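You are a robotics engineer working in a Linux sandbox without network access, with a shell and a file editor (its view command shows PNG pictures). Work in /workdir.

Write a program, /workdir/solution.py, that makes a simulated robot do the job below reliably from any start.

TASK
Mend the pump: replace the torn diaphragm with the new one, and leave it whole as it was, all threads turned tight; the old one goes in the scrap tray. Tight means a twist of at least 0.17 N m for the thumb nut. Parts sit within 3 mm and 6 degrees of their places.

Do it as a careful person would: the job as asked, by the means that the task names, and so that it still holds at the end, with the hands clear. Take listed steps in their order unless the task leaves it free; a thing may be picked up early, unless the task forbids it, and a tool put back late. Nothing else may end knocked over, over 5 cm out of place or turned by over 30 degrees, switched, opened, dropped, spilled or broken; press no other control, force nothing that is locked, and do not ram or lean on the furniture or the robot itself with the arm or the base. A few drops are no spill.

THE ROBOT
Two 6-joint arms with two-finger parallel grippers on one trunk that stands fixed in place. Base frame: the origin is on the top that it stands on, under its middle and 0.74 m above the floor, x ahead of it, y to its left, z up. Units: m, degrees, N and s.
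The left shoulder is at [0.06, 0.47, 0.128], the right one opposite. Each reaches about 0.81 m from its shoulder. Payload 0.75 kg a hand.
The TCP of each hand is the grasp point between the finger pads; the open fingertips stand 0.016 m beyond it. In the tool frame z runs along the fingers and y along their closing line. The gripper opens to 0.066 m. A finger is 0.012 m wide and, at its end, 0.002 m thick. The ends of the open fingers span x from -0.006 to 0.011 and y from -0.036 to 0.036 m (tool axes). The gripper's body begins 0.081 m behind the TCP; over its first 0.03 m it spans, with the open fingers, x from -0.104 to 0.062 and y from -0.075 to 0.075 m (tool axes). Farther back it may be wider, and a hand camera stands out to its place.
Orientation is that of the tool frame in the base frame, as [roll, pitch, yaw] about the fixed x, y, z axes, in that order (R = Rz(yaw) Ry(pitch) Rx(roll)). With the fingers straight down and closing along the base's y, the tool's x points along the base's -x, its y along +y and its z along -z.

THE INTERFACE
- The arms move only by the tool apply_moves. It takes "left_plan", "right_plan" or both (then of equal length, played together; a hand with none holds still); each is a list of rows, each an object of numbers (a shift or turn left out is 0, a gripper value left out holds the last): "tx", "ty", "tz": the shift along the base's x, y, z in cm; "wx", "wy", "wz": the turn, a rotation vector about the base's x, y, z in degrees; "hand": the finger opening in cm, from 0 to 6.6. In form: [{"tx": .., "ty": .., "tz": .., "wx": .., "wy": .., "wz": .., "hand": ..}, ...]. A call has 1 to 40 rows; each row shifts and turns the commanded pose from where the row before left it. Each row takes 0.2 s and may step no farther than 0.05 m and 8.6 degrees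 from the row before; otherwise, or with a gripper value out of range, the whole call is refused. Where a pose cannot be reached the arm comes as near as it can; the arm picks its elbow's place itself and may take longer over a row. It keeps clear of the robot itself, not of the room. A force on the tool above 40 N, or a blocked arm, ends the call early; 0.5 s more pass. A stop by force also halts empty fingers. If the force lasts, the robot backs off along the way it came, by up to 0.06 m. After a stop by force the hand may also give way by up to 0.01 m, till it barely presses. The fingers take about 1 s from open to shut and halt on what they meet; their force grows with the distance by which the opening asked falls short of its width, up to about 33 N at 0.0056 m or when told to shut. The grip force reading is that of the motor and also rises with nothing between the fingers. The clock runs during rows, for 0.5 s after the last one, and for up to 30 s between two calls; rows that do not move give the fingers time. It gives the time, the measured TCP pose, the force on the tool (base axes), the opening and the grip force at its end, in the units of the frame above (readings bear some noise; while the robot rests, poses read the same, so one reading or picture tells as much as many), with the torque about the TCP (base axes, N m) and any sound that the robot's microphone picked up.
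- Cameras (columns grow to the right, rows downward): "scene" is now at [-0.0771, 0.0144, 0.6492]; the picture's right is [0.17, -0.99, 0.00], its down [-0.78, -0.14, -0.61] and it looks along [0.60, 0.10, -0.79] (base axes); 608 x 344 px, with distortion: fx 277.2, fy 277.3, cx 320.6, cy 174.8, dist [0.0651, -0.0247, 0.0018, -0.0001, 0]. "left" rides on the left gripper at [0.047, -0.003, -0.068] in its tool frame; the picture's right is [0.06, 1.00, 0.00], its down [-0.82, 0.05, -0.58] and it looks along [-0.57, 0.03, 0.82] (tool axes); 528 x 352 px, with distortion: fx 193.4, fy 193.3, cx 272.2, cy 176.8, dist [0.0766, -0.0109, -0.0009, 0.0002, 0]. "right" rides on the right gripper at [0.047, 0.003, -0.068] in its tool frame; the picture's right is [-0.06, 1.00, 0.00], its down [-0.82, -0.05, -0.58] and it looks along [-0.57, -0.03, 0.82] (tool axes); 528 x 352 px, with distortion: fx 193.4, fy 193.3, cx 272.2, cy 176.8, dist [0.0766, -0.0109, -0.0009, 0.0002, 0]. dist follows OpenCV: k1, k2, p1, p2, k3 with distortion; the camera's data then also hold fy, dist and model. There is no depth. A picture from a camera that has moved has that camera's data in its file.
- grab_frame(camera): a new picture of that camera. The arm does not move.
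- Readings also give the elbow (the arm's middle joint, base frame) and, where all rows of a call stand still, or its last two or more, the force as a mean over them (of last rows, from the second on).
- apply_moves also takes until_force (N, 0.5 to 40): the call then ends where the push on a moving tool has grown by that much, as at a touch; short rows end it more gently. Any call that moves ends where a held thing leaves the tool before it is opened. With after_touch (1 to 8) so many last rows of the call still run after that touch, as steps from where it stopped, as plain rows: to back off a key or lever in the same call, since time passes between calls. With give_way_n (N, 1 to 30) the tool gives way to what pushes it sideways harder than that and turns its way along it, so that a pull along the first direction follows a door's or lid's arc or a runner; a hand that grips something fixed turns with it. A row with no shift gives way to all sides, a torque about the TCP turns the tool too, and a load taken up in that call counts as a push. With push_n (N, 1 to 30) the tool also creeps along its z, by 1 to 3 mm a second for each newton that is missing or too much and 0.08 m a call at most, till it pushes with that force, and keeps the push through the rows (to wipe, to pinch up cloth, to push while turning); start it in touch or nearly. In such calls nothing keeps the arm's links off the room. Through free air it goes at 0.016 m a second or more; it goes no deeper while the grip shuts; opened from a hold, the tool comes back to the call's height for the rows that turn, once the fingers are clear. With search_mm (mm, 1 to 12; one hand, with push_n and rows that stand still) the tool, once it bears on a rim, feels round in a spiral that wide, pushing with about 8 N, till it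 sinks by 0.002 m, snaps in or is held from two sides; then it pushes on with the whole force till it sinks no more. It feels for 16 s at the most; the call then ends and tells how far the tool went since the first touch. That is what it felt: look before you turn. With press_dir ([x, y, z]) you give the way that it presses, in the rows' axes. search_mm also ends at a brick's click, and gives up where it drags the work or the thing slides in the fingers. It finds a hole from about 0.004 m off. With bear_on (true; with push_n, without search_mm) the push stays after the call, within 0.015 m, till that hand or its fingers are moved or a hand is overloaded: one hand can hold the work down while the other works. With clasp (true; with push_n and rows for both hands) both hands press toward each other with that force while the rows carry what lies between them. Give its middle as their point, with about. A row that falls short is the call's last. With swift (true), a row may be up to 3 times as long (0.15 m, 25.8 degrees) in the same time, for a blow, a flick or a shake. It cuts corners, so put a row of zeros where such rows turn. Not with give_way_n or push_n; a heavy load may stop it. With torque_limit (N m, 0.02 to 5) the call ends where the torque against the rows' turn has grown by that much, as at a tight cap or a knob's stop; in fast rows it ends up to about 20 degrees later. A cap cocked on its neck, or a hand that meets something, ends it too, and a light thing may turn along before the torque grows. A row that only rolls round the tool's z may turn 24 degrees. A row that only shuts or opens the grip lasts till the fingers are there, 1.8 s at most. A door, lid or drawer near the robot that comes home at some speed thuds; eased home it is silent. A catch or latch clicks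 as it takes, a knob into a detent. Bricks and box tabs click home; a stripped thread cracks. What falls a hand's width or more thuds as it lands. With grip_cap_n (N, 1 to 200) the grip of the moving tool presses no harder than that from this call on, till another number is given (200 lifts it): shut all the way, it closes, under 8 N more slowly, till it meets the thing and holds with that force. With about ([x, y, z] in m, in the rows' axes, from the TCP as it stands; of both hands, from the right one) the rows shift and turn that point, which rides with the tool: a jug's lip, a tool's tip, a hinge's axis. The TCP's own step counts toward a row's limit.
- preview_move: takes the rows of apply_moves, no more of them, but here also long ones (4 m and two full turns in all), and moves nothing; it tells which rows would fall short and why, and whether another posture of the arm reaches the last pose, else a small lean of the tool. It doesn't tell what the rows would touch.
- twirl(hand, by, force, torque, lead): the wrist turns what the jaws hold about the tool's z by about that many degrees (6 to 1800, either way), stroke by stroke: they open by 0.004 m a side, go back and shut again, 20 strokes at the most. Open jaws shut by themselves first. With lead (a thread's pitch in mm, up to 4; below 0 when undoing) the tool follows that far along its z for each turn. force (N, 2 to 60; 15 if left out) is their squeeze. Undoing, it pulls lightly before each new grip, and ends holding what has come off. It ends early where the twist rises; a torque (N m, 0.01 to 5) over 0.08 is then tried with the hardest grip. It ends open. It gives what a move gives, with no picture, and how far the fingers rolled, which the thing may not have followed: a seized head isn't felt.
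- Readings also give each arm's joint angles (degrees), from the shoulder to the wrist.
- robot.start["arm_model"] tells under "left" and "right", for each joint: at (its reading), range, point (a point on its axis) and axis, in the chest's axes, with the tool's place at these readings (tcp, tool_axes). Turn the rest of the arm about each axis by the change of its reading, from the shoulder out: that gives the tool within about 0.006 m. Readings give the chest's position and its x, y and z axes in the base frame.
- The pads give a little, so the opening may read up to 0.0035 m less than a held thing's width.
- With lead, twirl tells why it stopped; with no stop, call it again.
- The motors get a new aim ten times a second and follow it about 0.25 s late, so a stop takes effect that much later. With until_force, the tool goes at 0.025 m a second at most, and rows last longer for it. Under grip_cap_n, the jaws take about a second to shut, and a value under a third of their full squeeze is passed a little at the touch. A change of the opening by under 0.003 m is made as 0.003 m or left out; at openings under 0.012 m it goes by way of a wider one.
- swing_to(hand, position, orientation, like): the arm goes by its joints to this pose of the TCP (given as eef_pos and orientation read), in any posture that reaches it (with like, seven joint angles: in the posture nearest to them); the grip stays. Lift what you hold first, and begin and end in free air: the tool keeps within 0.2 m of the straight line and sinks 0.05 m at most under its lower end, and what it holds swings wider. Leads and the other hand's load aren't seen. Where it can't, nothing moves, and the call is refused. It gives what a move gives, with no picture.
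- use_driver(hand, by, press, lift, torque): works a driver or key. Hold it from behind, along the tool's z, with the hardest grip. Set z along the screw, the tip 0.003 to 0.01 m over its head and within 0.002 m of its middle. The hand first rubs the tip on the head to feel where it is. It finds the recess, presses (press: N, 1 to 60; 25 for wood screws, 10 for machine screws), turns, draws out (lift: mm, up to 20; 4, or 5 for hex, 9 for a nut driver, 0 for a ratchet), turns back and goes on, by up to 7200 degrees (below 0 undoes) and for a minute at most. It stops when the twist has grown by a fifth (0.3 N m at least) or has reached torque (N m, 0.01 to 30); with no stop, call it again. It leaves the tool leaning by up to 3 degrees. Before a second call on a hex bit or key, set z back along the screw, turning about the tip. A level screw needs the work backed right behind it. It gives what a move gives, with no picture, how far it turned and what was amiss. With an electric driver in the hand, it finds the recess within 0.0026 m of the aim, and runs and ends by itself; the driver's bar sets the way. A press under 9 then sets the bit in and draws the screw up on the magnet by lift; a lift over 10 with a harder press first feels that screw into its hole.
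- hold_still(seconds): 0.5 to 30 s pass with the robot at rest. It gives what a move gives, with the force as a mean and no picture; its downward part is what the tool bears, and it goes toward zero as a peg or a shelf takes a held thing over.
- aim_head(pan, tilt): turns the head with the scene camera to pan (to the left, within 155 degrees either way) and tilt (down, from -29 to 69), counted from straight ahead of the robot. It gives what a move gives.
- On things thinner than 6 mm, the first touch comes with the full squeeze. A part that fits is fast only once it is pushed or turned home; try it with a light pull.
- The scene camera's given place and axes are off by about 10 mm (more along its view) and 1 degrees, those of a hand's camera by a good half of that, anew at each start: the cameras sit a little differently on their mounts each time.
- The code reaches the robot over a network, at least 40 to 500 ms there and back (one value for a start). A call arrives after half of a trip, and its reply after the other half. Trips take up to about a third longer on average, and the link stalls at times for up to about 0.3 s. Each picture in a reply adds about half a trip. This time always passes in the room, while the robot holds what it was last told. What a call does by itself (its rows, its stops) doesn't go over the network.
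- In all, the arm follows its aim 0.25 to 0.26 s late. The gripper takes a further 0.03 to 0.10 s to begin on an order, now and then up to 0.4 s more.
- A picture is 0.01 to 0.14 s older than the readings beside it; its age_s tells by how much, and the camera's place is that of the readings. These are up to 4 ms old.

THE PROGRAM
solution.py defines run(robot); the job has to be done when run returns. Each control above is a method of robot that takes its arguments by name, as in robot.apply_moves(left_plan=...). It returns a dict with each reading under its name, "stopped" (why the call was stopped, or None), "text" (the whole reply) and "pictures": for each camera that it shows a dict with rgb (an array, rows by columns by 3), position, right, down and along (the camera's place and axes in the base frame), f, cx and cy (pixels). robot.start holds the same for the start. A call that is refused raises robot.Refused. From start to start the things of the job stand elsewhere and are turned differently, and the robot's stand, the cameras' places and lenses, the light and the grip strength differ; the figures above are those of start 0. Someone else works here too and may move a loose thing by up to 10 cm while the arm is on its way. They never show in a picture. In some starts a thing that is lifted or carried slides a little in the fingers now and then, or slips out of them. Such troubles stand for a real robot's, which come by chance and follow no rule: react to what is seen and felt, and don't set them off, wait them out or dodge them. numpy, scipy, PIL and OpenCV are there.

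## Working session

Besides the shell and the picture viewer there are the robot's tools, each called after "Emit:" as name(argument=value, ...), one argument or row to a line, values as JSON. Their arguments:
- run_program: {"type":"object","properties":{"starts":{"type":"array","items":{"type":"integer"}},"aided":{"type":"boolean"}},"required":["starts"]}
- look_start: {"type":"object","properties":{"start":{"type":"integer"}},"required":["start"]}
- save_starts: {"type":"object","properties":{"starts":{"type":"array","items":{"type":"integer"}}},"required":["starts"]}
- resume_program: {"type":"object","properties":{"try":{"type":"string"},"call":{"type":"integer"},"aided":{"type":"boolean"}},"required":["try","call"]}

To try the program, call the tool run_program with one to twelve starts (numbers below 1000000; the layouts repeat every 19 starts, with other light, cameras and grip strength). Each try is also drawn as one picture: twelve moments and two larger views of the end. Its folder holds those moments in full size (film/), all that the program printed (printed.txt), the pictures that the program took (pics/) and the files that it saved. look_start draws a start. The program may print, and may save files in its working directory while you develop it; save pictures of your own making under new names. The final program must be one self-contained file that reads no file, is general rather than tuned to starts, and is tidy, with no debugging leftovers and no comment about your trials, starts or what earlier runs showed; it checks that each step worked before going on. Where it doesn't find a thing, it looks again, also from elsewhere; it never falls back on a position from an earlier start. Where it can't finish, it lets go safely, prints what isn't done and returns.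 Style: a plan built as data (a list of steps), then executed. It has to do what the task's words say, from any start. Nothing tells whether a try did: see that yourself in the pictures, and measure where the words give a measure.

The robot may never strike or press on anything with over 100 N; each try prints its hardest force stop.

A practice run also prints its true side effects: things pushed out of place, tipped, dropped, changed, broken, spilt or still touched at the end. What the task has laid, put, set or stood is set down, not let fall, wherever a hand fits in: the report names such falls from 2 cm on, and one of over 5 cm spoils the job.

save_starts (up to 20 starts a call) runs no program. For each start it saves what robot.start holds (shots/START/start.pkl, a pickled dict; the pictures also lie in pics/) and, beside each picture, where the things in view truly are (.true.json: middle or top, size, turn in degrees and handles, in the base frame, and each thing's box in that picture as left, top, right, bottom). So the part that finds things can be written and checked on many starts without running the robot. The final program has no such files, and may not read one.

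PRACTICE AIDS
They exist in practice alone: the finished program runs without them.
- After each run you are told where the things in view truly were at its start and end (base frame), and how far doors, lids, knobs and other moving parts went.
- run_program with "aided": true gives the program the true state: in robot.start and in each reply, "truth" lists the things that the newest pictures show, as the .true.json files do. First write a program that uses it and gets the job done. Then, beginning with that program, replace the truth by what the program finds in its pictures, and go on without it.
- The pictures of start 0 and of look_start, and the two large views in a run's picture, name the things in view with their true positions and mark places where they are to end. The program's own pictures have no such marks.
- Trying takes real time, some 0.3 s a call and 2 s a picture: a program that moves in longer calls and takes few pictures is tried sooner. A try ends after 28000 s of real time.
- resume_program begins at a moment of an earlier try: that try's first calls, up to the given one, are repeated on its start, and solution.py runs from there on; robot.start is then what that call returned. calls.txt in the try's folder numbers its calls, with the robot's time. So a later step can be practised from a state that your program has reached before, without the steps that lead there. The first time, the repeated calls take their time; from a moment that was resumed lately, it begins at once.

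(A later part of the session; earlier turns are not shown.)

```bash
cd /workdir; cat src/e_arm.py src/f_room.py
```

```text
# ---------------------------------------------------------------- an arm

JOINTS = [0, 1, 3, 4, 5, 6]
PAD_MIDDLE = 0.002


class Chain:
    """The kinematics of an arm's six moving joints, in radians."""

    def __init__(self, start, side):
        model = start["arm_model"][side]
        chest = frame(start["chest position"], np.array(start["chest axes"]).T)
        self.zero, self.limits = np.radians(model["at"])[JOINTS], np.radians(model["range"])[JOINTS]
        self.points = carry(chest, np.array(model["point"])[JOINTS])
        axes = np.array(model["axis"])[JOINTS] @ chest[:3, :3].T
        self.axes = axes / np.linalg.norm(axes, axis=1)[:, None]
        self.tool = chest @ frame(model["tcp"], Rotation.from_matrix(np.array(model["tool_axes"]).T).as_matrix())
        self.shoulder = self.points[1]
        self.anticlockwise = -np.sign(self.axes[5] @ self.tool[:3, 2])

    def links(self, joints):
        """The tool's pose, and a point on each joint with its axis."""
        moved, points, axes = np.eye(4), [], []
        for point, axis, angle in zip(self.points, self.axes, joints - self.zero):
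            points.append(carry(moved, point))
            axes.append(moved[:3, :3] @ axis)
            rotation = turn(axis * angle)
            moved = moved @ frame(point - rotation @ point, rotation)
        return moved @ self.tool, np.array(points), np.array(axes)

    def pose(self, joints):
        return self.links(joints)[0]

    def jacobian(self, joints):
        pose, points, axes = self.links(joints)
        return pose, np.vstack([np.cross(axes, pose[:3, 3] - points).T, axes.T])

    def solve(self, pose, joints):
        for _ in range(30):
            reached, moves = self.jacobian(joints)
            step = np.linalg.solve(moves.T @ moves + 1e-6 * np.eye(6), moves.T @ apart(pose, reached))
            joints = joints + step * 0.4 / max(np.abs(step).max(), 0.4)
            if np.abs(step).max() < 1e-5:
                break
        return joints

    def bearing(self, place):
        return np.degrees(np.arctan2(*(place - self.shoulder)[1::-1]))

    def posture(self, pose):
        """Joints with the elbow up that reach a pose with some room to spare, or None."""
        wrist = carry(pose, np.array([0, 0, -0.2]))
        if not 0.2 < np.linalg.norm(wrist - self.shoulder) < 0.597:
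            return None
        joints = np.radians([self.bearing(wrist) * self.axes[0, 2], 10, 90, 0, 80, 0])
        joints[5] = np.radians(wrap(yaw_of(pose) - yaw_of(self.pose(joints)))) * self.anticlockwise
        joints = self.solve(pose, joints)
        low, high = self.limits.T + np.radians([[6], [-6]])
        folded = joints[4] > np.radians(113) and abs(joints[5]) > np.pi / 2
        fits = np.all((low < joints) & (joints < high)) and not folded
        return joints if fits and np.abs(apart(pose, self.pose(joints))).max() < 1e-3 else None


class Calibration:
    """Kalman filter for what an arm's readings miss.

    Its state: joint offsets, the camera's place on the tool, and the poses of the pump and of one loose thing.
    """
    SLOTS = {"pump": slice(12, 18), "loose": slice(18, 24)}

    def __init__(self, chain, mount):
        self.chain, self.nominal_mount = chain, mount
        self.anchors = dict.fromkeys(self.SLOTS, np.eye(4))
        self.state = np.zeros(24)
        self.spread = np.diag(np.r_[0.015, 0.015, 0.015, 0.04, 0.04, 0.04, [0.005] * 3, [0.008] * 3, [0] * 12] ** 2)

    def tool(self, joints):
        return self.chain.pose(joints + self.state[:6])

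    def mount(self):
        return self.nominal_mount @ twist(self.state[6:12])

    def place(self, slot):
        return self.anchors[slot] @ twist(self.state[self.SLOTS[slot]])

    def expect(self, slot, pose, height_error, lean_error):
        """Start afresh with a thing near this pose."""
        part, axes = self.SLOTS[slot], np.kron(np.eye(2), pose[:3, :3])
        errors = np.array([0.02, 0.02, height_error, lean_error, lean_error, 0.15])
        self.anchors = {**self.anchors, slot: pose}
        self.state[part], self.spread[part], self.spread[:, part] = 0, 0, 0
        self.spread[part, part] = axes.T @ np.diag(errors ** 2) @ axes

    def linearise(self, slot, joints, state):
        """A slot's pose in the camera's frame (None: the tool's), its slopes, and what the state can't explain."""
        def seen(x):
            in_camera = inv(self.nominal_mount @ twist(x[6:12]))
            if slot is None:
                return in_camera
            return in_camera @ inv(self.chain.pose(joints + x[:6])) @ self.anchors[slot] @ twist(x[self.SLOTS[slot]])
        pose = seen(state)
        lever = np.eye(6)
        lever[:3, 3:] = -np.cross(AXES, (inv(pose) @ inv(self.mount()))[:3, 3]).T
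        wobble = lever @ np.diag(np.repeat([0.0004, 0.0015], 3) ** 2) @ lever.T * (1 if slot else 0.01)
        return pose, slopes(lambda step: untwist(inv(pose) @ seen(state + step)), 24), wobble

    def predict(self, slot, joints):
        pose, moves, wobble = self.linearise(slot, joints, self.state)
        return pose, moves @ self.spread @ moves.T + wobble

    def update(self, slot, joints, fit):
        state = self.state
        for _ in range(3):
            pose, moves, wobble = self.linearise(slot, joints, state)
            noise = np.linalg.inv(fit.information + np.eye(6)) + wobble
            gain = self.spread @ moves.T @ np.linalg.inv(moves @ self.spread @ moves.T + noise)
            state = self.state + gain @ (untwist(inv(pose) @ fit.pose) + moves @ (state - self.state))
        kept = np.eye(24) - gain @ moves
        self.state, self.spread = state, kept @ self.spread @ kept.T + gain @ noise @ gain.T


class Friction:
    """Kalman filter for how far each soft joint rests from its command: a sag, and a lag either way."""
    LAG = np.radians([0.15, 0.90, 0.47, 0.11, 0.15, 0.10])

    def __init__(self):
        self.state = np.r_[np.radians([0, -1, -0.25, 0, 0, 0]), self.LAG]
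        self.spread = np.diag(np.radians([0.1, 0.3, 0.3, 0.15, 0.15, 0.1, 0.03, 0.1, 0.07, 0.03, 0.03, 0.03]) ** 2)

    def lead(self, way):
        return self.state[:6] + way * self.state[6:]

    def learn(self, way, travel, lead):
        far = np.abs(travel).max()
        self.spread += np.diag(np.r_[0.0003 + min(far, 0.5) * np.array([8, 20, 15, 12, 12, 6]) / 1000,
                                     (0.005 + 0.15 * min(far, 1)) * self.LAG] ** 2)
        for joint in np.flatnonzero(way):
            moves = np.r_[np.eye(6)[joint], np.eye(6)[joint] * way]
            miss = lead[joint] - moves @ self.state
            if abs(travel[joint]) > np.radians(0.08) or miss * way[joint] > 0:
                gain = self.spread @ moves / (moves @ self.spread @ moves + np.radians(0.05) ** 2)
                self.state += gain * miss
                self.spread -= np.outer(gain, moves @ self.spread)
        self.state[6:] = np.clip(self.state[6:], 0.5 * self.LAG, 1.6 * self.LAG)


def finger_corners(gap, side):
    """Corners of a finger that the hand's camera sees, in the tool's frame."""
    corners = [(0.0088, 0, 0.016), (-0.00105, 0, 0.016), (-0.02317, 0.00619, -0.045),
               (0.00883, 0.0017, 0.016), (0.01704, 0.0199, -0.025)]
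    return (corners + AXES[1] * gap / 2) * (1, side, 1)


def fingers_shape(gap):
    shape = Shape()
    for side in (-1, 1):
        corners = finger_corners(gap, side)
        for a, b, count in ((0, 1, 8), (1, 2, 40), (3, 4, 30)):
            shape.line(corners[a], corners[b], count, np.array([1, 0, -1.0]))
    return shape


class Arm:
    """Moves one arm to where it truly is meant to be, and takes its pictures."""

    def __init__(self, robot, side):
        self.robot, self.side = robot, side
        self.chain, self.friction = Chain(robot.start, side), Friction()
        camera = View(robot.start["pictures"][side]).place
        self.calibration = Calibration(self.chain, inv(self.read_pose(robot.start)) @ camera)
        self.load = self.grip = self.command = None
        self.way, self.grip_seen, self.finger_quality = np.zeros(6), False, 0.92
        self.read(robot.start)
        self.find_fingers(robot.start["pictures"][side])

    def read_pose(self, reply):
        axes = Rotation.from_euler("xyz", reply[self.side + "_orientation"], degrees=True).as_matrix()
        return frame(reply[self.side + "_eef_pos"], axes)

    def read(self, reply):
        joints = np.radians(reply[self.side + "_joint angles"])[JOINTS]
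        self.joints = (joints + self.chain.solve(self.read_pose(reply), joints)) / 2
        self.gap = reply[self.side + "_finger_gap"]
        self.lift, self.torque = reply[self.side + "_force"][2], reply[self.side + "_torque"][2]

    @property
    def pose(self):
        return self.calibration.tool(self.joints)

    def reach_to(self, pose):
        return span(frame(self.chain.shoulder), pose)

    def posture(self, pose):
        joints = self.chain.posture(pose)
        return None if joints is None else joints - self.calibration.state[:6]

    def take_command(self):
        """Give the arm a known command where it stands; at the start and after a stop it has none."""
        if self.command is None:
            command = self.joints + self.friction.lead(0)
            pose = self.chain.pose(command)
            self.read(self.robot.swing_to(
                hand=self.side, position=pose[:3, 3].tolist(), like=np.insert(np.degrees(command), 2, 0).tolist(),
                orientation=Rotation.from_matrix(pose[:3, :3]).as_euler("xyz", degrees=True).tolist()))
            self.command, self.way = command, np.zeros(6)

    def play(self, commands, opening=None, wait=0, **options):
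        """Run through joint commands, one a row; the fingers move after some. False if a torque limit ended it."""
        poses = [self.chain.pose(command) for command in [self.command, *commands]]
        steps = [apart(b, a) * np.repeat([100, 180 / np.pi], 3) for a, b in zip(poses, poses[1:])]
        rows = [dict(zip(("tx", "ty", "tz", "wx", "wy", "wz"), step.tolist())) for step in steps]
        if opening is not None:
            rows[wait:] = [dict(row, hand=100 * opening) for row in rows[wait:]]
        for first in range(0, len(rows), 40):
            self.command = None
            reply = self.robot.apply_moves(**{self.side + "_plan": rows[first:first + 40]}, **options)
            self.read(reply)
            if self.load and (self.gap < self.load.kind.width - 0.008 or "left the tool" in reply["text"]):
                lost, self.load = self.load, None
                lost.place(self.pose @ self.grip, astray=True)
                raise Setback(f"the {lost.name} slipped out of the fingers")
            if reply["stopped"] and "torque_limit" in options:
                return False
            if reply["stopped"]:
                raise Setback(f"the {self.side} arm was stopped: {reply['stopped']}")
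        self.command = commands[-1]
        return True

    def follow(self, path, free=True):
        """Lead each joint along a path by its sag and its lag; in free air, learn both on arrival."""
        self.take_command()
        before, aim, way, commands = self.joints, self.joints, np.zeros(6), []
        for joints in path:
            moving = np.abs(joints - aim) > np.radians(0.025)
            way, aim = np.where(moving, np.sign(joints - aim), way), np.where(moving, joints, aim)
            commands.append(np.where(way, aim + self.friction.lead(way), self.command))
        self.play(commands + commands[-1:] * 2)
        self.way = np.where(way, way, self.way)
        if free:
            self.friction.learn(way, self.joints - before, self.command - self.joints)

    def sweep(self, joints):
        """Go to a posture with all joints turning evenly."""
        poses = [self.chain.pose(q) for q in np.linspace(self.joints, joints, 9)]
        steps = np.array([apart(b, a) for a, b in zip(poses, poses[1:])])
        rows = 8 * max(np.linalg.norm(steps[:, :3], axis=1).max() / 0.025,
                       np.linalg.norm(steps[:, 3:], axis=1).max() / np.radians(6))
        self.follow(np.linspace(self.joints, joints, int(rows) + 2)[1:])

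    def move(self, pose, step=0.012, free=True):
        """Go to a nearby pose in a straight line."""
        start, offsets = self.pose, self.calibration.state[:6]
        way = apart(pose, start)
        rows = int(max(np.linalg.norm(way[:3]) / step, np.linalg.norm(way[3:]) / np.radians(5))) + 1
        path = [self.joints + offsets]
        for row in range(rows):
            path.append(self.chain.solve(between(start, pose, (row + 1) / rows), path[-1]))
        self.follow(path[1:] - offsets, free)

    def settle(self, pose, level=0.0004, height=0.0012):
        """Creep on to a pose, sparing the two stiff joints where the wrist can make up for them."""
        allowed = np.r_[level, level, height, [np.radians(0.4)] * 3]
        for _ in range(6):
            reached, moves = self.chain.jacobian(self.joints + self.calibration.state[:6])
            miss, moves = apart(pose, reached) / allowed, moves / allowed[:, None]
            if np.linalg.norm(miss) < 1.4:
                return
            options = []
            for stiff in ((), (1,), (2,), (1, 2)):
                used, step = [0, *stiff, 3, 4, 5], np.zeros(6)
                step[used] = np.linalg.lstsq(moves[:, used], miss, rcond=None)[0]
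                jolt = sum(np.sum((moves[:, j] * np.radians(0.05 if step[j] * self.way[j] > 0 else 0.12)) ** 2)
                           for j in stiff)
                options.append((np.sum((moves @ step - miss) ** 2) + jolt, step))
            self.follow([self.joints + min(options, key=lambda option: option[0])[1]])

    def lower(self, pose, push=9):
        """Go straight down in steps, shorter where the arm is stiff. Returns how far above a pose it came to bear."""
        aim = height = self.pose[2, 3] - pose[2, 3]
        idle, step = max(self.lift, 0), min(0.008 * self.reach_to(pose), 0.0035)
        while height > 0.0015 and height - aim < 2 * step and self.lift < idle + push:
            aim = max(aim - step, 0) if aim > 0.0015 else aim - 0.002
            self.move(shifted(pose, UP * aim), 0.02, free=False)
            height, idle = self.pose[2, 3] - pose[2, 3], min(idle, max(self.lift, 0))
        return height

    def fingers(self, opening, force=None):
        """Set the fingers, with the joints eased first so that the hand neither presses nor creeps."""
        self.take_command()
        self.way = np.zeros(6)
        self.play([self.joints + self.friction.lead(0)] * 4, opening, 2, **({"grip_cap_n": force} if force else {}))

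    def roll(self, by, **options):
        """Turn the last joint's command alone, by degrees anticlockwise from above."""
        self.take_command()
        goal = self.command + np.eye(6)[5] * np.radians(by) * self.chain.anticlockwise
        return self.play(np.linspace(self.command, goal, int(abs(by) / 23) + 2)[1:], **options)

    @property
    def rolled(self):
        return np.degrees(self.joints[5]) * self.chain.anticlockwise

    def find_fingers(self, picture):
        """Learn how the camera sits against the fingers; each picture that fails lowers the demand on the next."""
        if self.finger_quality and not self.load:
            fit = self.observe(View(picture), None, fingers_shape(self.gap), self.finger_quality,
                               tries=24, reach=24, enough=2)
            self.finger_quality = None if fit else self.finger_quality - 0.04

    def look(self):
        """A picture from the hand, with the fingers masked."""
        picture = self.robot.grab_frame(camera=self.side)["pictures"][self.side]
        self.find_fingers(picture)
        mount = self.calibration.mount()
        view = View(picture, self.pose @ mount)
        for side, edge in ((-1, 0), (1, view.width)):
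            tip, far_tip, root, ridge_tip, ridge = view.project(carry(inv(mount), finger_corners(self.gap, side)))
            root = far_tip + (root - far_tip) * (view.height - far_tip[1]) / (root[1] - far_tip[1])
            knee = ridge_tip + (ridge - ridge_tip) * 35 / max(ridge[1] - ridge_tip[1], 12)
            corners = [ridge_tip, tip, far_tip, root, (edge, view.height), (edge, knee[1] - 8), knee]
            cv2.fillPoly(view.mask, [np.rint(corners).astype(np.int32)], 1)
        view.mask = cv2.dilate(view.mask, np.ones((7, 7), np.uint8))
        return view

    def covers(self):
        """What the hand holds, as it stands before the camera."""
        return [(self.load.kind.shape, inv(self.calibration.mount()) @ self.grip)] if self.load else []

    def observe(self, view, slot, shape, least=0.6, **options):
        """Fit a shape where the calibration expects it, and learn from a good fit."""
        fit = measure(view, shape, *self.calibration.predict(slot, self.joints), self.covers(), **options)
        if fit.quality < least:
            return None
        self.calibration.update(slot, self.joints, fit)
        return fit

    def hold(self, thing, pose):
        """Note that the pads have shut on a thing at this pose, which centres it and turns it square."""
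        kind, grip = thing.kind, inv(self.pose) @ pose
        pitch = np.degrees(np.arctan2(grip[0, 2], grip[2, 2]))
        yaw = 180 * (pitch > 0) if kind is NUT else 90 * round(yaw_of(pitched(-pitch) @ grip) / 90)
        self.grip = frame(carry(grip, UP * kind.middle) * (1, 0, 1)) @ pitched(pitch) @ upright(-UP * kind.middle, yaw)
        self.load, self.grip_seen = thing, True
        thing.place()

    def see_grip(self, view):
        """Measure how the load sits in the fingers, where it may have slid or swung. Returns by how much it has."""
        kind, grip, mount = self.load.kind, self.grip, self.calibration.mount()
        pivot, down, fits = frame(carry(grip, UP * kind.middle)), -self.pose[2, :3] * (1, 0, 1), []
        moves = slopes(lambda step: untwist(inv(grip) @ pivot @ twist(step) @ inv(pivot) @ grip), 6)
        for slide, swing, handicap in ((0, 0.015, 0), (0.007, 0.015, 0.06), (0.007, 0.25, 0.15)):
            spread = np.diag(np.square([0.001, 0.001, 0.001, 0.015, swing, 0.04]))
            spread[:3, :3] += np.outer(down, down) * slide ** 2
            guess = inv(mount) @ shifted(grip, down * slide)
            fit = measure(view, kind.shape, guess, moves @ spread @ moves.T, tries=24 if slide else 6)
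            fits.append((fit.quality - handicap, fit))
            if fits[-1][0] > 0.72:
                break
        fit = max(fits, key=lambda scored: scored[0])[1]
        self.grip_seen = fit.quality > 0.55
        self.grip = mount @ fit.pose if self.grip_seen else grip
        return distance(self.grip, grip)

    def look_past_load(self):
        """A picture that checks the grip, and then has the load masked."""
        view = self.look()
        self.see_grip(view)
        view.hide(*self.covers()[0])
        return view

    @property
    def holds_square(self):
        kind = self.load.kind
        slid = np.linalg.norm(carry(self.grip, UP * kind.middle) - (PAD_MIDDLE, 0, kind.depth))
        return self.grip_seen and slid < 0.008 and lean_of(DOWNWARD @ self.grip) < 9


# ---------------------------------------------------------------- keeping clear

Block = namedtuple("Block", "pose centre half rounding")
BENCH = Block(np.eye(4), -UP, np.array([9, 9, 1.0]), 0.025)
POLE = [Block(np.eye(4), UP * 0.02, UP * 0.02, 0.058),
        Block(frame((-0.095, 0, 0.345), turn((0, -0.333, 0))), np.zeros(3), UP * 0.29, 0.038)]
BOARD = frame((0, -0.028, 0.1325), turn((-0.477, 0, 0)))
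LEVELS = [(0.09, 0.6), (0.14, 0.6), (0.21, 0.6), (0.26, 0.6), (0.33, 0.6), (0.22, 0.3), (0.33, 0.3)]
SHEET = Shape().box(0.21, 0.002, -0.149, 0.149, (0, 0, 0), edges="")


def leaflet_blocks(pose):
    return [Block(pose @ BOARD, np.array([0, 0.03, 0]), np.array([0.21, 0.03, 0.149]), 0.02),
            Block(pose, UP * 0.01, np.array([0.21, 0.0965, 0.01]), 0.02)]


def shell(low, high):
    """Points on the faces of a box."""
    axes = [np.linspace(a, b, int((b - a) / 0.014) + 2) for a, b in zip(low, high)]
    points = np.array(list(product(*axes)))
    return points[(np.isclose(points, low) | np.isclose(points, high)).any(1)]


GRIPPER = np.vstack([shell((-0.03, -0.076, -0.103), (0.03, 0.076, -0.068)),
                     shell((0.03, -0.014, -0.092), (0.063, 0.014, -0.064)),
                     shell((-0.108, -0.026, -0.145), (-0.03, 0.026, -0.09)),
                     shell((-0.033, -0.033, -0.2), (0.033, 0.033, -0.1))])
FINGER = np.vstack([np.linspace(a, b, 7) for a, b in (
    ((0.009, 0.003, 0.016), (0.028, 0.034, -0.06)), ((-0.002, 0.003, 0.016), (-0.028, 0.034, -0.06)),
    ((0.003, 0, 0.016), (0, 0, -0.06)))])


def clearances(arm, postures, blocks, gap=0.066):
    """For each posture, the least distance from the arm, its hand and its load to the blocks."""
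    hand = [GRIPPER] + [(FINGER + AXES[1] * gap / 2) * (1, side, 1) for side in (-1, 1)]
    for centre, half, rounding in arm.load.kind.shape.solids() if arm.load else ():
        hand.append(carry(arm.grip, shell(centre - half - 0.8 * rounding, centre + half + 0.8 * rounding)))
    hand, bodies = np.vstack(hand), []
    for joints in postures:
        pose, points, _ = arm.chain.links(joints + arm.calibration.state[:6])
        bodies.append(np.vstack([carry(pose, hand), *np.linspace(points[1:4], points[2:5], 10)]))
    bodies, thickness = np.array(bodies), np.r_[np.zeros(len(hand)), np.full(30, 0.035)]
    least = np.full(len(bodies), np.inf)
    for pose, centre, half, rounding in blocks:
        beyond = np.abs(carry(inv(pose), bodies) - centre) - half
        outside = np.linalg.norm(np.maximum(beyond, 0), axis=2) + np.minimum(beyond.max(2), 0)
        least = np.minimum(least, (outside - thickness).min(1) - rounding)
    return least


def room(arm, poses, blocks, gap=0.066):
    """The clearance at the tightest of some tool poses; below zero if one is out of reach."""
    postures = [arm.posture(pose) for pose in poses]
    return -1 if any(joints is None for joints in postures) else clearances(arm, postures, blocks, gap).min()


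def choose(arm, options, blocks, gap=0.066, least=0.004):
    """Of (tool pose, handicap, value) options, the value whose pose has most room, straight down to it."""
    best = (-np.inf, None)
    for pose, handicap, value in sorted(options, key=lambda option: option[1]):
        if 0.03 - handicap > best[0] and (posture := arm.posture(pose)) is not None:
            clear = room(arm, [shifted(pose, UP * height) for height in (0, 0.02, 0.045)], blocks, gap)
            merit = min(clear, 0.03) - handicap - 0.002 * abs(posture[5]) - 0.001 * abs(posture[5] - arm.joints[5])
            if clear > least and merit > best[0]:
                best = (merit, value)
    return best[1]


def raised(arm, joints, height, reach):
    """A posture with the same bearing and roll, the fingers down, at least so high and at most so far out."""
    chain, place = arm.chain, arm.chain.pose(joints)[:3, 3]
    lifted, outward = np.r_[place[:2], max(place[2], height)], (place - chain.shoulder) * (1, 1, 0)
    yaw = chain.bearing(place) + np.degrees(joints[5]) * chain.anticlockwise
    for inward in np.arange(max(1 - reach / np.linalg.norm(outward), 0), 0.7, 0.04):
        if (posture := chain.posture(fingers_down(lifted - outward * inward, yaw))) is not None:
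            return posture
    return None


def cheapest_path(arm, stops, blocks, least):
    """The way from the first posture to the second through others; a leg is checked only once it is wanted."""
    def tolls(postures):
        clear = clearances(arm, postures, blocks, arm.gap)
        return np.where(clear > least, 20 * ramp(clear, 0.03, -0.07) ** 2, np.inf)

    stops = np.array([q for q in stops if q is not None])
    lengths = np.linalg.norm((stops[:, None] - stops) * (0.45, 0.45, 0.35, 0.2, 0.2, 0.1), axis=2)
    costs, checked = 0.03 + lengths + np.add.outer(*[tolls(stops) / 2] * 2), lengths < 0.02
    for _ in range(800):
        path, onward = [0], dijkstra(costs + 0.1 * lengths * ~checked, indices=1, return_predecessors=True)[1]
        while onward[path[-1]] >= 0:
            path.append(onward[path[-1]])
        legs = [leg for leg in zip(path, path[1:]) if not checked[leg]]
        if not legs:
            return list(stops[path[1:]])
        a, b = min(legs, key=min)
        costs[[a, b], [b, a]] += tolls(np.linspace(stops[a], stops[b], int(lengths[a, b] / 0.02) + 2)[1:-1]).sum()
        checked[[a, b], [b, a]] = True
    return []


def best_route(arm, goal, blocks):
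    """Postures that lead to the goal, short and clear: over the two ends or, failing that, by stops all about."""
    ends, blocks, chance = [arm.joints, goal], blocks + [BENCH], np.random.default_rng(0)
    at_ends = clearances(arm, ends, blocks, arm.gap).min() - 0.003
    stops = ends + [raised(arm, np.r_[a[:5], b[5]], *level) for a, b in product(ends, ends) for level in LEVELS]
    about = (raised(arm, end + chance.normal(size=6) * (0.3, 0, 0, 0, 0, 0.7), *chance.uniform((0, 0.25), (0.33, 0.9)))
             for end in ends * 70)
    return (cheapest_path(arm, stops, blocks, min(at_ends, 0.012))
            or cheapest_path(arm, [*stops, *about], blocks, min(at_ends, 0.003)))
```

```bash
cd /workdir; sed -n 1,340p src/g_job.py
```

```text
# ---------------------------------------------------------------- the bench: getting about and finding things

class Bench:
    """What is known of the bench, and the means to get about on it and to learn more."""

    def __init__(self, robot):
        self.robot = robot
        self.arms = [Arm(robot, side) for side in ("left", "right")]
        self.nuts = [Thing(f"{which} nut", NUT, seat) for which, seat in zip(("first", "second"), NUT_SEATS)]
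        self.head = Thing("head", HEAD, HEAD_SEAT)
        self.torn = Thing("torn diaphragm", DIAPHRAGM, DIAPHRAGM_SEAT)
        self.new = Thing("new diaphragm", DIAPHRAGM, DIAPHRAGM_SEAT)
        self.new.place(laid=True, astray=True)
        self.things = [*self.nuts, self.head, self.torn, self.new]
        self.fitter = self.pump = self.tray = self.leaflet = self.free = None
        self.resting = set()

    def other(self, arm):
        return self.arms[arm is self.arms[0]]

    def holder(self, thing):
        return next((arm for arm in self.arms if arm.load is thing), None)

    def loose(self, but=None):
        return [thing for thing in self.things if thing.pose is not None and not thing.astray and thing is not but]

    def assembly(self):
        return Shape((STAND, np.zeros(3)), *((t.kind.shape, t.seat) for t in self.things if t.seat is not None))

    def blocks(self, but=None, pump=True):
        placed = [(t.kind.shape, t.pose) for t in self.loose(but)] + [(TRAY, self.tray)]
        placed += [(self.assembly(), self.pump)] * pump
        blocks = [Block(pose, *solid) for shape, pose in placed if pose is not None for solid in shape.solids()]
        return blocks + POLE + ([] if self.leaflet is None else leaflet_blocks(self.leaflet))

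    def travel(self, arm, pose):
        """Take one arm to a pose while the other rests."""
        self.rest(self.other(arm))
        self.resting.discard(arm)
        self.journey(arm, pose)

    def journey(self, arm, pose):
        goal = arm.posture(pose)
        route = [] if goal is None else best_route(arm, goal, self.blocks())
        if not route:
            raise Setback(f"the {arm.side} arm has no clear way")
        for joints in route:
            arm.sweep(joints)
            if np.linalg.norm(apart(arm.calibration.tool(joints), arm.pose)[:3]) > 0.02:
                arm.command = None
                raise Setback(f"the {arm.side} arm fell short")

    def rest(self, arm):
        if arm not in self.resting:
            self.journey(arm, fingers_down(arm.chain.shoulder * (1, 1, 0) + (0.24, 0, 0.335), 0))
            self.resting.add(arm)

    def rest_both(self):
        for arm in self.arms:
            self.rest(arm)

    # ---- looking from the head

    def scan(self, pans, tilt=62):
        views = []
        for pan in pans:
            self.robot.aim_head(pan=pan, tilt=tilt)
            views.append(View(self.robot.grab_frame(camera="scene")["pictures"]["scene"]))
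        return views

    def find_leaflet(self):
        views = [View(self.robot.start["pictures"]["scene"])] + self.scan((-130, -65, 0, 65, 130))
        score, pose = search(views, leaflet_cues(), (0.1, 0), 0.75, 0.01, range(0, 360, 4), count=1)[0]
        self.leaflet = pose if score > 0.48 else None

    def spot(self, cues, step, yaws, least, views=()):
        """Yields (pose, view) of likely finds, best first, from more and more turns of the head."""
        for pans, tilt in ((None, 0), ((0,), 62), ((45, -45), 55), ((90, -90), 66)):
            if pans:
                self.rest_both()
                views = self.scan(pans, tilt)
            hits = [(*hit, view) for view in views for hit in search([view], cues, (0.2, 0), 0.62, step, yaws)]
            yield from (hit[1:] for hit in sorted(hits, key=lambda hit: -hit[0]) if hit[0] > least)

    def find_tray(self, views=()):
        pose, _ = next(self.spot(TRAY_CUES, 0.005, range(0, 180, 6), 0.4, views), (None, None))
        if pose is None:
            raise Setback("the scrap tray is not to be seen")
        self.tray = pose

    def survey(self):
        """Find the pump and the tray, and note for each place how far the bare bench reaches round it."""
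        self.rest_both()
        views = self.scan((50, -50, 0))
        self.pump, _ = next(self.spot(PUMP_CUES, 0.003, range(0, 360, 10), 0.62, views), (None, None))
        if self.pump is None:
            raise Setback("the pump is not to be seen")
        self.find_tray(views)
        grid = level_grid((0.2, 0), 60, 0.01, 0.0)
        green = sum(top_view([view], "green", grid)[0] for view in views) > 0.5
        green = cv2.morphologyEx(green.astype(np.uint8), cv2.MORPH_CLOSE, np.ones((2, 2), np.uint8))
        self.free = np.c_[grid[..., :2].reshape(-1, 2), cv2.distanceTransform(green, cv2.DIST_L2, 5).ravel() * 0.01]
        self.fitter = min(self.arms, key=lambda arm: arm.reach_to(self.pump))

    # ---- looking at the pump from the hand

    def round_the_pump(self):
        """Yields the fitting hand's pictures of the pump from one side after another."""
        arm = self.fitter
        bearing = arm.chain.bearing(self.pump[:3, 3])
        for turned, back, height in ((0, 0.03, 0.25), (70, 0.03, 0.22), (140, 0.02, 0.2), (-60, 0.04, 0.2),
                                     (-130, 0.02, 0.2), (0, 0.05, 0.195), (35, 0.06, 0.23), (-30, 0.0, 0.22)):
            pose = fingers_down((*self.pump[:2, 3], height), bearing + turned) @ frame((back, 0, 0))
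            if room(arm, [pose], self.blocks()) > 0.012:
                self.travel(arm, pose)
                yield arm.look()

    def measure_pump(self):
        """Look at the pump from several sides, which calibrates the fitting arm for the work on it."""
        good = 0
        for view in self.round_the_pump():
            good += bool(self.see_pump(view, 0.65) if good else self.first_sight(view))
            if good == 6:
                break
        if good < 3:
            raise Setback("the pump could not be measured")

    def first_sight(self, view):
        """Find the pump in a hand's picture, and which way its arrow points."""
        arm, options = self.fitter, dict(pinned=at(0.15, circle(0.02, 2)), tries=40)
        score, pose = search([view], PUMP_CUES, self.pump[:2, 3], 0.07, 0.002, range(0, 360, 6), count=1)[0]
        arm.calibration.expect("pump", pose, 0.002, 0.004)
        fit = measure(view, self.assembly(), *arm.calibration.predict("pump", arm.joints), **options)
        if score < 0.4 or fit.quality < 0.65:
            return None
        arm.calibration.expect("pump", pose @ facing(HEAD, view, fit.pose @ frame(HEAD_SEAT)), 0.002, 0.004)
        return self.see_pump(view, 0.65, **options)

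    def see_pump(self, view, least=0.6, **options):
        fit = self.fitter.observe(view, "pump", self.assembly(), least, **options)
        self.pump = self.fitter.calibration.place("pump")
        return fit

    def see_seated(self, thing, view):
        """Whether a part shows at its home on the pump. If so it is noted there, a nut at the height seen."""
        self.see_pump(view)
        kind, play = thing.kind, THREAD_LENGTH / 2 * (thing.kind is NUT)
        seated = inv(view.place) @ self.pump @ frame(thing.home + UP * play)
        errors = [0.0007, 0.0007, 0.001 + play, 0.02, 0.02, 0.02]
        fit = measure(view, kind.shape, seated, np.diag(np.square(errors)))
        miss = untwist(inv(seated) @ fit.pose)
        if fit.quality < 0.52 or np.hypot(*miss[:2]) > 0.0025 or abs(miss[2]) > 0.003 + play:
            return False
        thing.place(seat=thing.home + UP * (play + np.clip(miss[2], -play, play)))
        return True

    def check_seat(self, thing):
        if not self.see_seated(thing, self.fitter.look()):
            thing.place(self.pump @ frame(thing.seat), astray=True)
            raise Setback(f"the {thing.name} does not show on its seat")

    # ---- looking for loose things

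    def may_be(self, thing, pose, view):
        """False for a find that is another thing, floats in the air, or lies behind the pump or the leaflet."""
        pump, eye, top = self.assembly(), view.place[:3, 3], pose[None, :3, 3] + UP * 0.015
        screens = [(pump, self.pump)] + ([] if self.leaflet is None else [(SHEET, self.leaflet @ BOARD)])
        if any(shape.hides(carry(inv(place), eye), carry(inv(place), top))[0] for shape, place in screens):
            return False
        spot = (inv(self.pump) @ pose)[:2, 3]
        floors = [centre[2] + half[2] for centre, half in pump.boxes if np.all(np.abs(spot) < half[:2])] or [0]
        rests = thing.kind is not NUT or np.abs(np.array(floors) - pose[2, 3]).min() < 0.003
        return rests and all(span(pose, t.pose) > 0.4 * (thing.kind.width + t.kind.width) for t in self.loose(thing))

    def see_loose(self, arm, thing, view, place):
        """Search a picture for a loose thing round a place, and measure it. True if it is there."""
        kind = thing.kind
        hits = search([view], kind.cues, place[:2, 3], 0.14, 0.0015, kind.yaws)
        for centre, half in self.assembly().boxes if kind is NUT and not thing.laid else ():
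            hits += search([view], kind.cues, self.pump[:2, 3], 0.09, 0.0015, kind.yaws, centre[2] + half[2])
        for score, pose in sorted(hits, key=lambda hit: span(hit[1], place) - hit[0]):
            if score > 0.45 and self.may_be(thing, pose, view):
                if kind is NUT and not thing.laid:
                    thing.views = thing.views[-3:] if span(pose, thing.pose) < 0.02 else []
                    pose = likeliest_lie(thing.views + [view], pose[:3, 3])
                arm.calibration.expect("loose", pose, *((0.002, 0.007) if thing.laid else (0.005, 0.08)))
                if self.track(arm, thing, view, pinned=at(kind.middle, circle(0.015, 2))):
                    return True
        return False

    def track(self, arm, thing, view, **options):
        """Measure a loose thing where the arm expects it, and which way round it lies."""
        fit = arm.observe(view, "loose", thing.kind.shape, **options)
        if fit:
            thing.pose, thing.astray = arm.calibration.place("loose") @ facing(thing.kind, view, fit.pose), False
            thing.views.append(view)
        return fit

    def see_again(self, arm, thing):
        """Look once more at a thing that this arm has just seen. True if it lies where and as it did."""
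        before, view = thing.pose, arm.look()
        seen = thing.laid and self.track(arm, thing, view) or self.see_loose(arm, thing, view, before)
        return seen and span(thing.pose, before) < 0.012 and thing.pose[:3, 2] @ before[:3, 2] > 0.87

    def viewpoints(self, arm, place):
        """Yields clear tool poses, best first, from which the hand's camera sees a place."""
        options, blocks, pump = [], self.blocks(), self.assembly()
        patch = carry(inv(self.pump), at(0.015, circle(0.025, 6, place[:2, 3])))
        for yaw, (back, height) in product(range(0, 360, 30), ((0.055, 0.11), (0.01, 0.11), (0.09, 0.17),
                                                               (0.02, 0.17), (0.03, 0.22), (0.14, 0.22))):
            pose = fingers_down((*place[:2, 3], height), yaw) @ frame((back, 0, 0))
            if (posture := arm.posture(pose)) is not None:
                hidden = pump.hides((inv(self.pump) @ pose @ arm.calibration.mount())[:3, 3], patch, 0.003).mean()
                options.append((height + abs(back - height / 2) + 0.02 * abs(posture[5]) + 0.4 * hidden, pose))
        return (pose for _, pose in sorted(options, key=lambda o: o[0]) if room(arm, [pose], blocks) > 0.02)

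    def sight(self, arm, thing, place, sides=2):
        """Go and look round a place for a loose thing, from other sides if the first shows nothing."""
        tried = []
        for pose in self.viewpoints(arm, place):
            if all(pose[2, 3] > 0.15 and abs(wrap(yaw_of(pose) - yaw)) > 80 for yaw in tried):
                tried.append(yaw_of(pose))
                self.travel(arm, pose)
                if self.see_loose(arm, thing, arm.look(), place):
                    return True
                if len(tried) == sides:
                    break
        return False

    def guesses(self, thing):
        """Yields places to look at, each with a number of sides: the last one, the head's finds, and all round."""
        kind, tried = thing.kind, []
        if thing.pose is not None:
            yield thing.pose, 3
        for pose, view in self.spot(kind.cues, 0.0025, kind.yaws, 0.7):
            if len(tried) < 5 and self.may_be(thing, pose, view) and all(span(pose, t) > 0.05 for t in tried):
                tried.append(pose)
                yield pose, 2
        centre = (self.pump if thing.pose is None else thing.pose)[:2, 3]
        for place in at(0, circle(0.17, 6, centre), circle(0.34, 10, centre)):
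            yield frame(place), 1

    def find(self, thing):
        """Look for a thing that is astray: on the pump if it was lost over that, and then on the bench."""
        if not thing.astray:
            return
        if thing.pose is not None and span(thing.pose, self.pump) < 0.07 and thing.pose[2, 3] > 0.09:
            for view in islice(self.round_the_pump(), 3):
                if self.see_seated(thing, view) or self.see_loose(self.fitter, thing, view, thing.pose):
                    return
        for place, sides in self.guesses(thing):
            if self.sight(min(self.arms, key=lambda arm: arm.reach_to(place)), thing, place, sides):
                return
        raise Setback(f"the {thing.name} is not to be seen")


# ---------------------------------------------------------------- the job: taking, laying down and fitting

CARRY_FORCE, SPIN_FORCE, FULL_FORCE = 16, 10, 200
PITCHES, MOST_LEAN = (0, -22, 22, -32, 32, -40, 40), 41
PROBES = [(0, 0), (0, 0), *circle(0.0016, 6), *circle(0.003, 6)]
NUT_GRASP_HEIGHT, NUT_CLEARED = 0.160, 0.034
TIGHT, AIMED_TWIST = 0.2, 0.25


def grasp(kind, pose, yaw, pitch=0.0):
    """The tool's pose on a thing that lies at a pose, with the fingertips off the ground."""
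    middle = pose @ frame(UP * kind.middle) @ pitched(-tilt_of(kind, pose))
    tool = middle @ upright(UP * 0, yaw) @ pitched(pitch) @ fingers_down((PAD_MIDDLE, 0, kind.depth), 0)
    tips = np.vstack([finger_corners(kind.opening, side)[:2] for side in (-1, 1)])
    return shifted(tool, UP * max(heights(kind, pose).min() + 0.003 - carry(tool, tips)[:, 2].min(), 0))


def covered(view, colour, place, cells):
    """The share of the ground round a place that shows in a picture and is not of a colour."""
    layer, shown = top_view([view], colour, level_grid(place[:2, 3], cells, 0.004, 0.003))
    return np.mean((layer < 0.2) & (shown > 0))


class Job(Bench):
    """The actions that the plan is made of. Each goes on from wherever things are, so it can be tried again."""

    def descend(self, arm, pose, top):
        """Bring the open fingers down round something whose top is at this height."""
        arm.move(above := shifted(pose, UP * max(top + 0.022 - pose[2, 3], 0)))
        arm.settle(above, 0.0008, 0.002)
        short = arm.lower(pose)
        if short > 0.007:
            raise Setback("the fingers met something on the way down")
        arm.settle(shifted(pose, UP * short * (short > 0.002)), 0.0007)

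    def shut_on(self, arm, thing, pose, force=CARRY_FORCE):
        arm.fingers(0, force)
        if abs(arm.gap - thing.kind.width) > 0.004:
            arm.fingers(thing.kind.opening)
            thing.place(pose, astray=True)
            raise Setback(f"the fingers missed the {thing.name}")

    def let_go(self, arm, rise):
        thing, arm.load = arm.load, None
        arm.fingers(thing.kind.opening)
        arm.move(shifted(arm.pose, UP * rise))

    def seating(self, thing, grip):
        """The pose on the pump, if any, to which the fitting arm can bring a thing that it holds so."""
        places = [upright(thing.home, yaw) for yaw in thing.kind.same]
        return choose(self.fitter, [(self.pump @ place @ inv(grip), 0, place) for place in places],
                      self.blocks(but=thing, pump=False), thing.kind.opening)

    def grasps(self, arm, thing, pose):
        """Options for taking a thing: best with the fingers down or, if it is tipped, half way to its axis."""
        kind, options = thing.kind, []
        for yaw in kind.grasps:
            unfit = arm is self.fitter and kind is not NUT and self.seating(
                thing, inv(grasp(kind, np.eye(4), yaw))) is None
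            for pitch in PITCHES:
                tool = grasp(kind, pose, yaw, pitch)
                lean = max(abs(pitch), lean_of(inv(pose) @ tool @ DOWNWARD))
                if abs(tool[:3, 1] @ pose[:3, 2]) < 0.1:
                    options.append((tool, 0.001 * lean + 0.05 * unfit, tool))
        return options

    def take_up(self, thing, first):
        """Pick a loose thing up, with the first arm if it can."""
        kind, seen = thing.kind, False
        reach = {arm: arm.reach_to(thing.pose) for arm in self.arms}
        for arm in sorted(self.arms, key=lambda arm: 0 if arm is first and reach[arm] < 0.58 else reach[arm]):
            if reach[arm] < 0.68 and self.sight(arm, thing, thing.pose):
                seen = True
                tool = choose(arm, self.grasps(arm, thing, thing.pose), self.blocks(but=thing), kind.opening, 0.002)
                if tool is not None:
                    break
        else:
            thing.place(thing.pose, astray=not seen)
            raise Setback(f"no hand can get at the {thing.name}" if seen else f"the {thing.name} is not where it was")
        self.travel(arm, shifted(tool, UP * 0.045))
        arm.fingers(kind.opening)
        if not self.see_again(arm, thing):
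            raise Setback(f"the {thing.name} does not lie as it did")
        tool = min((tool for tool, _, _ in self.grasps(arm, thing, thing.pose)),
```

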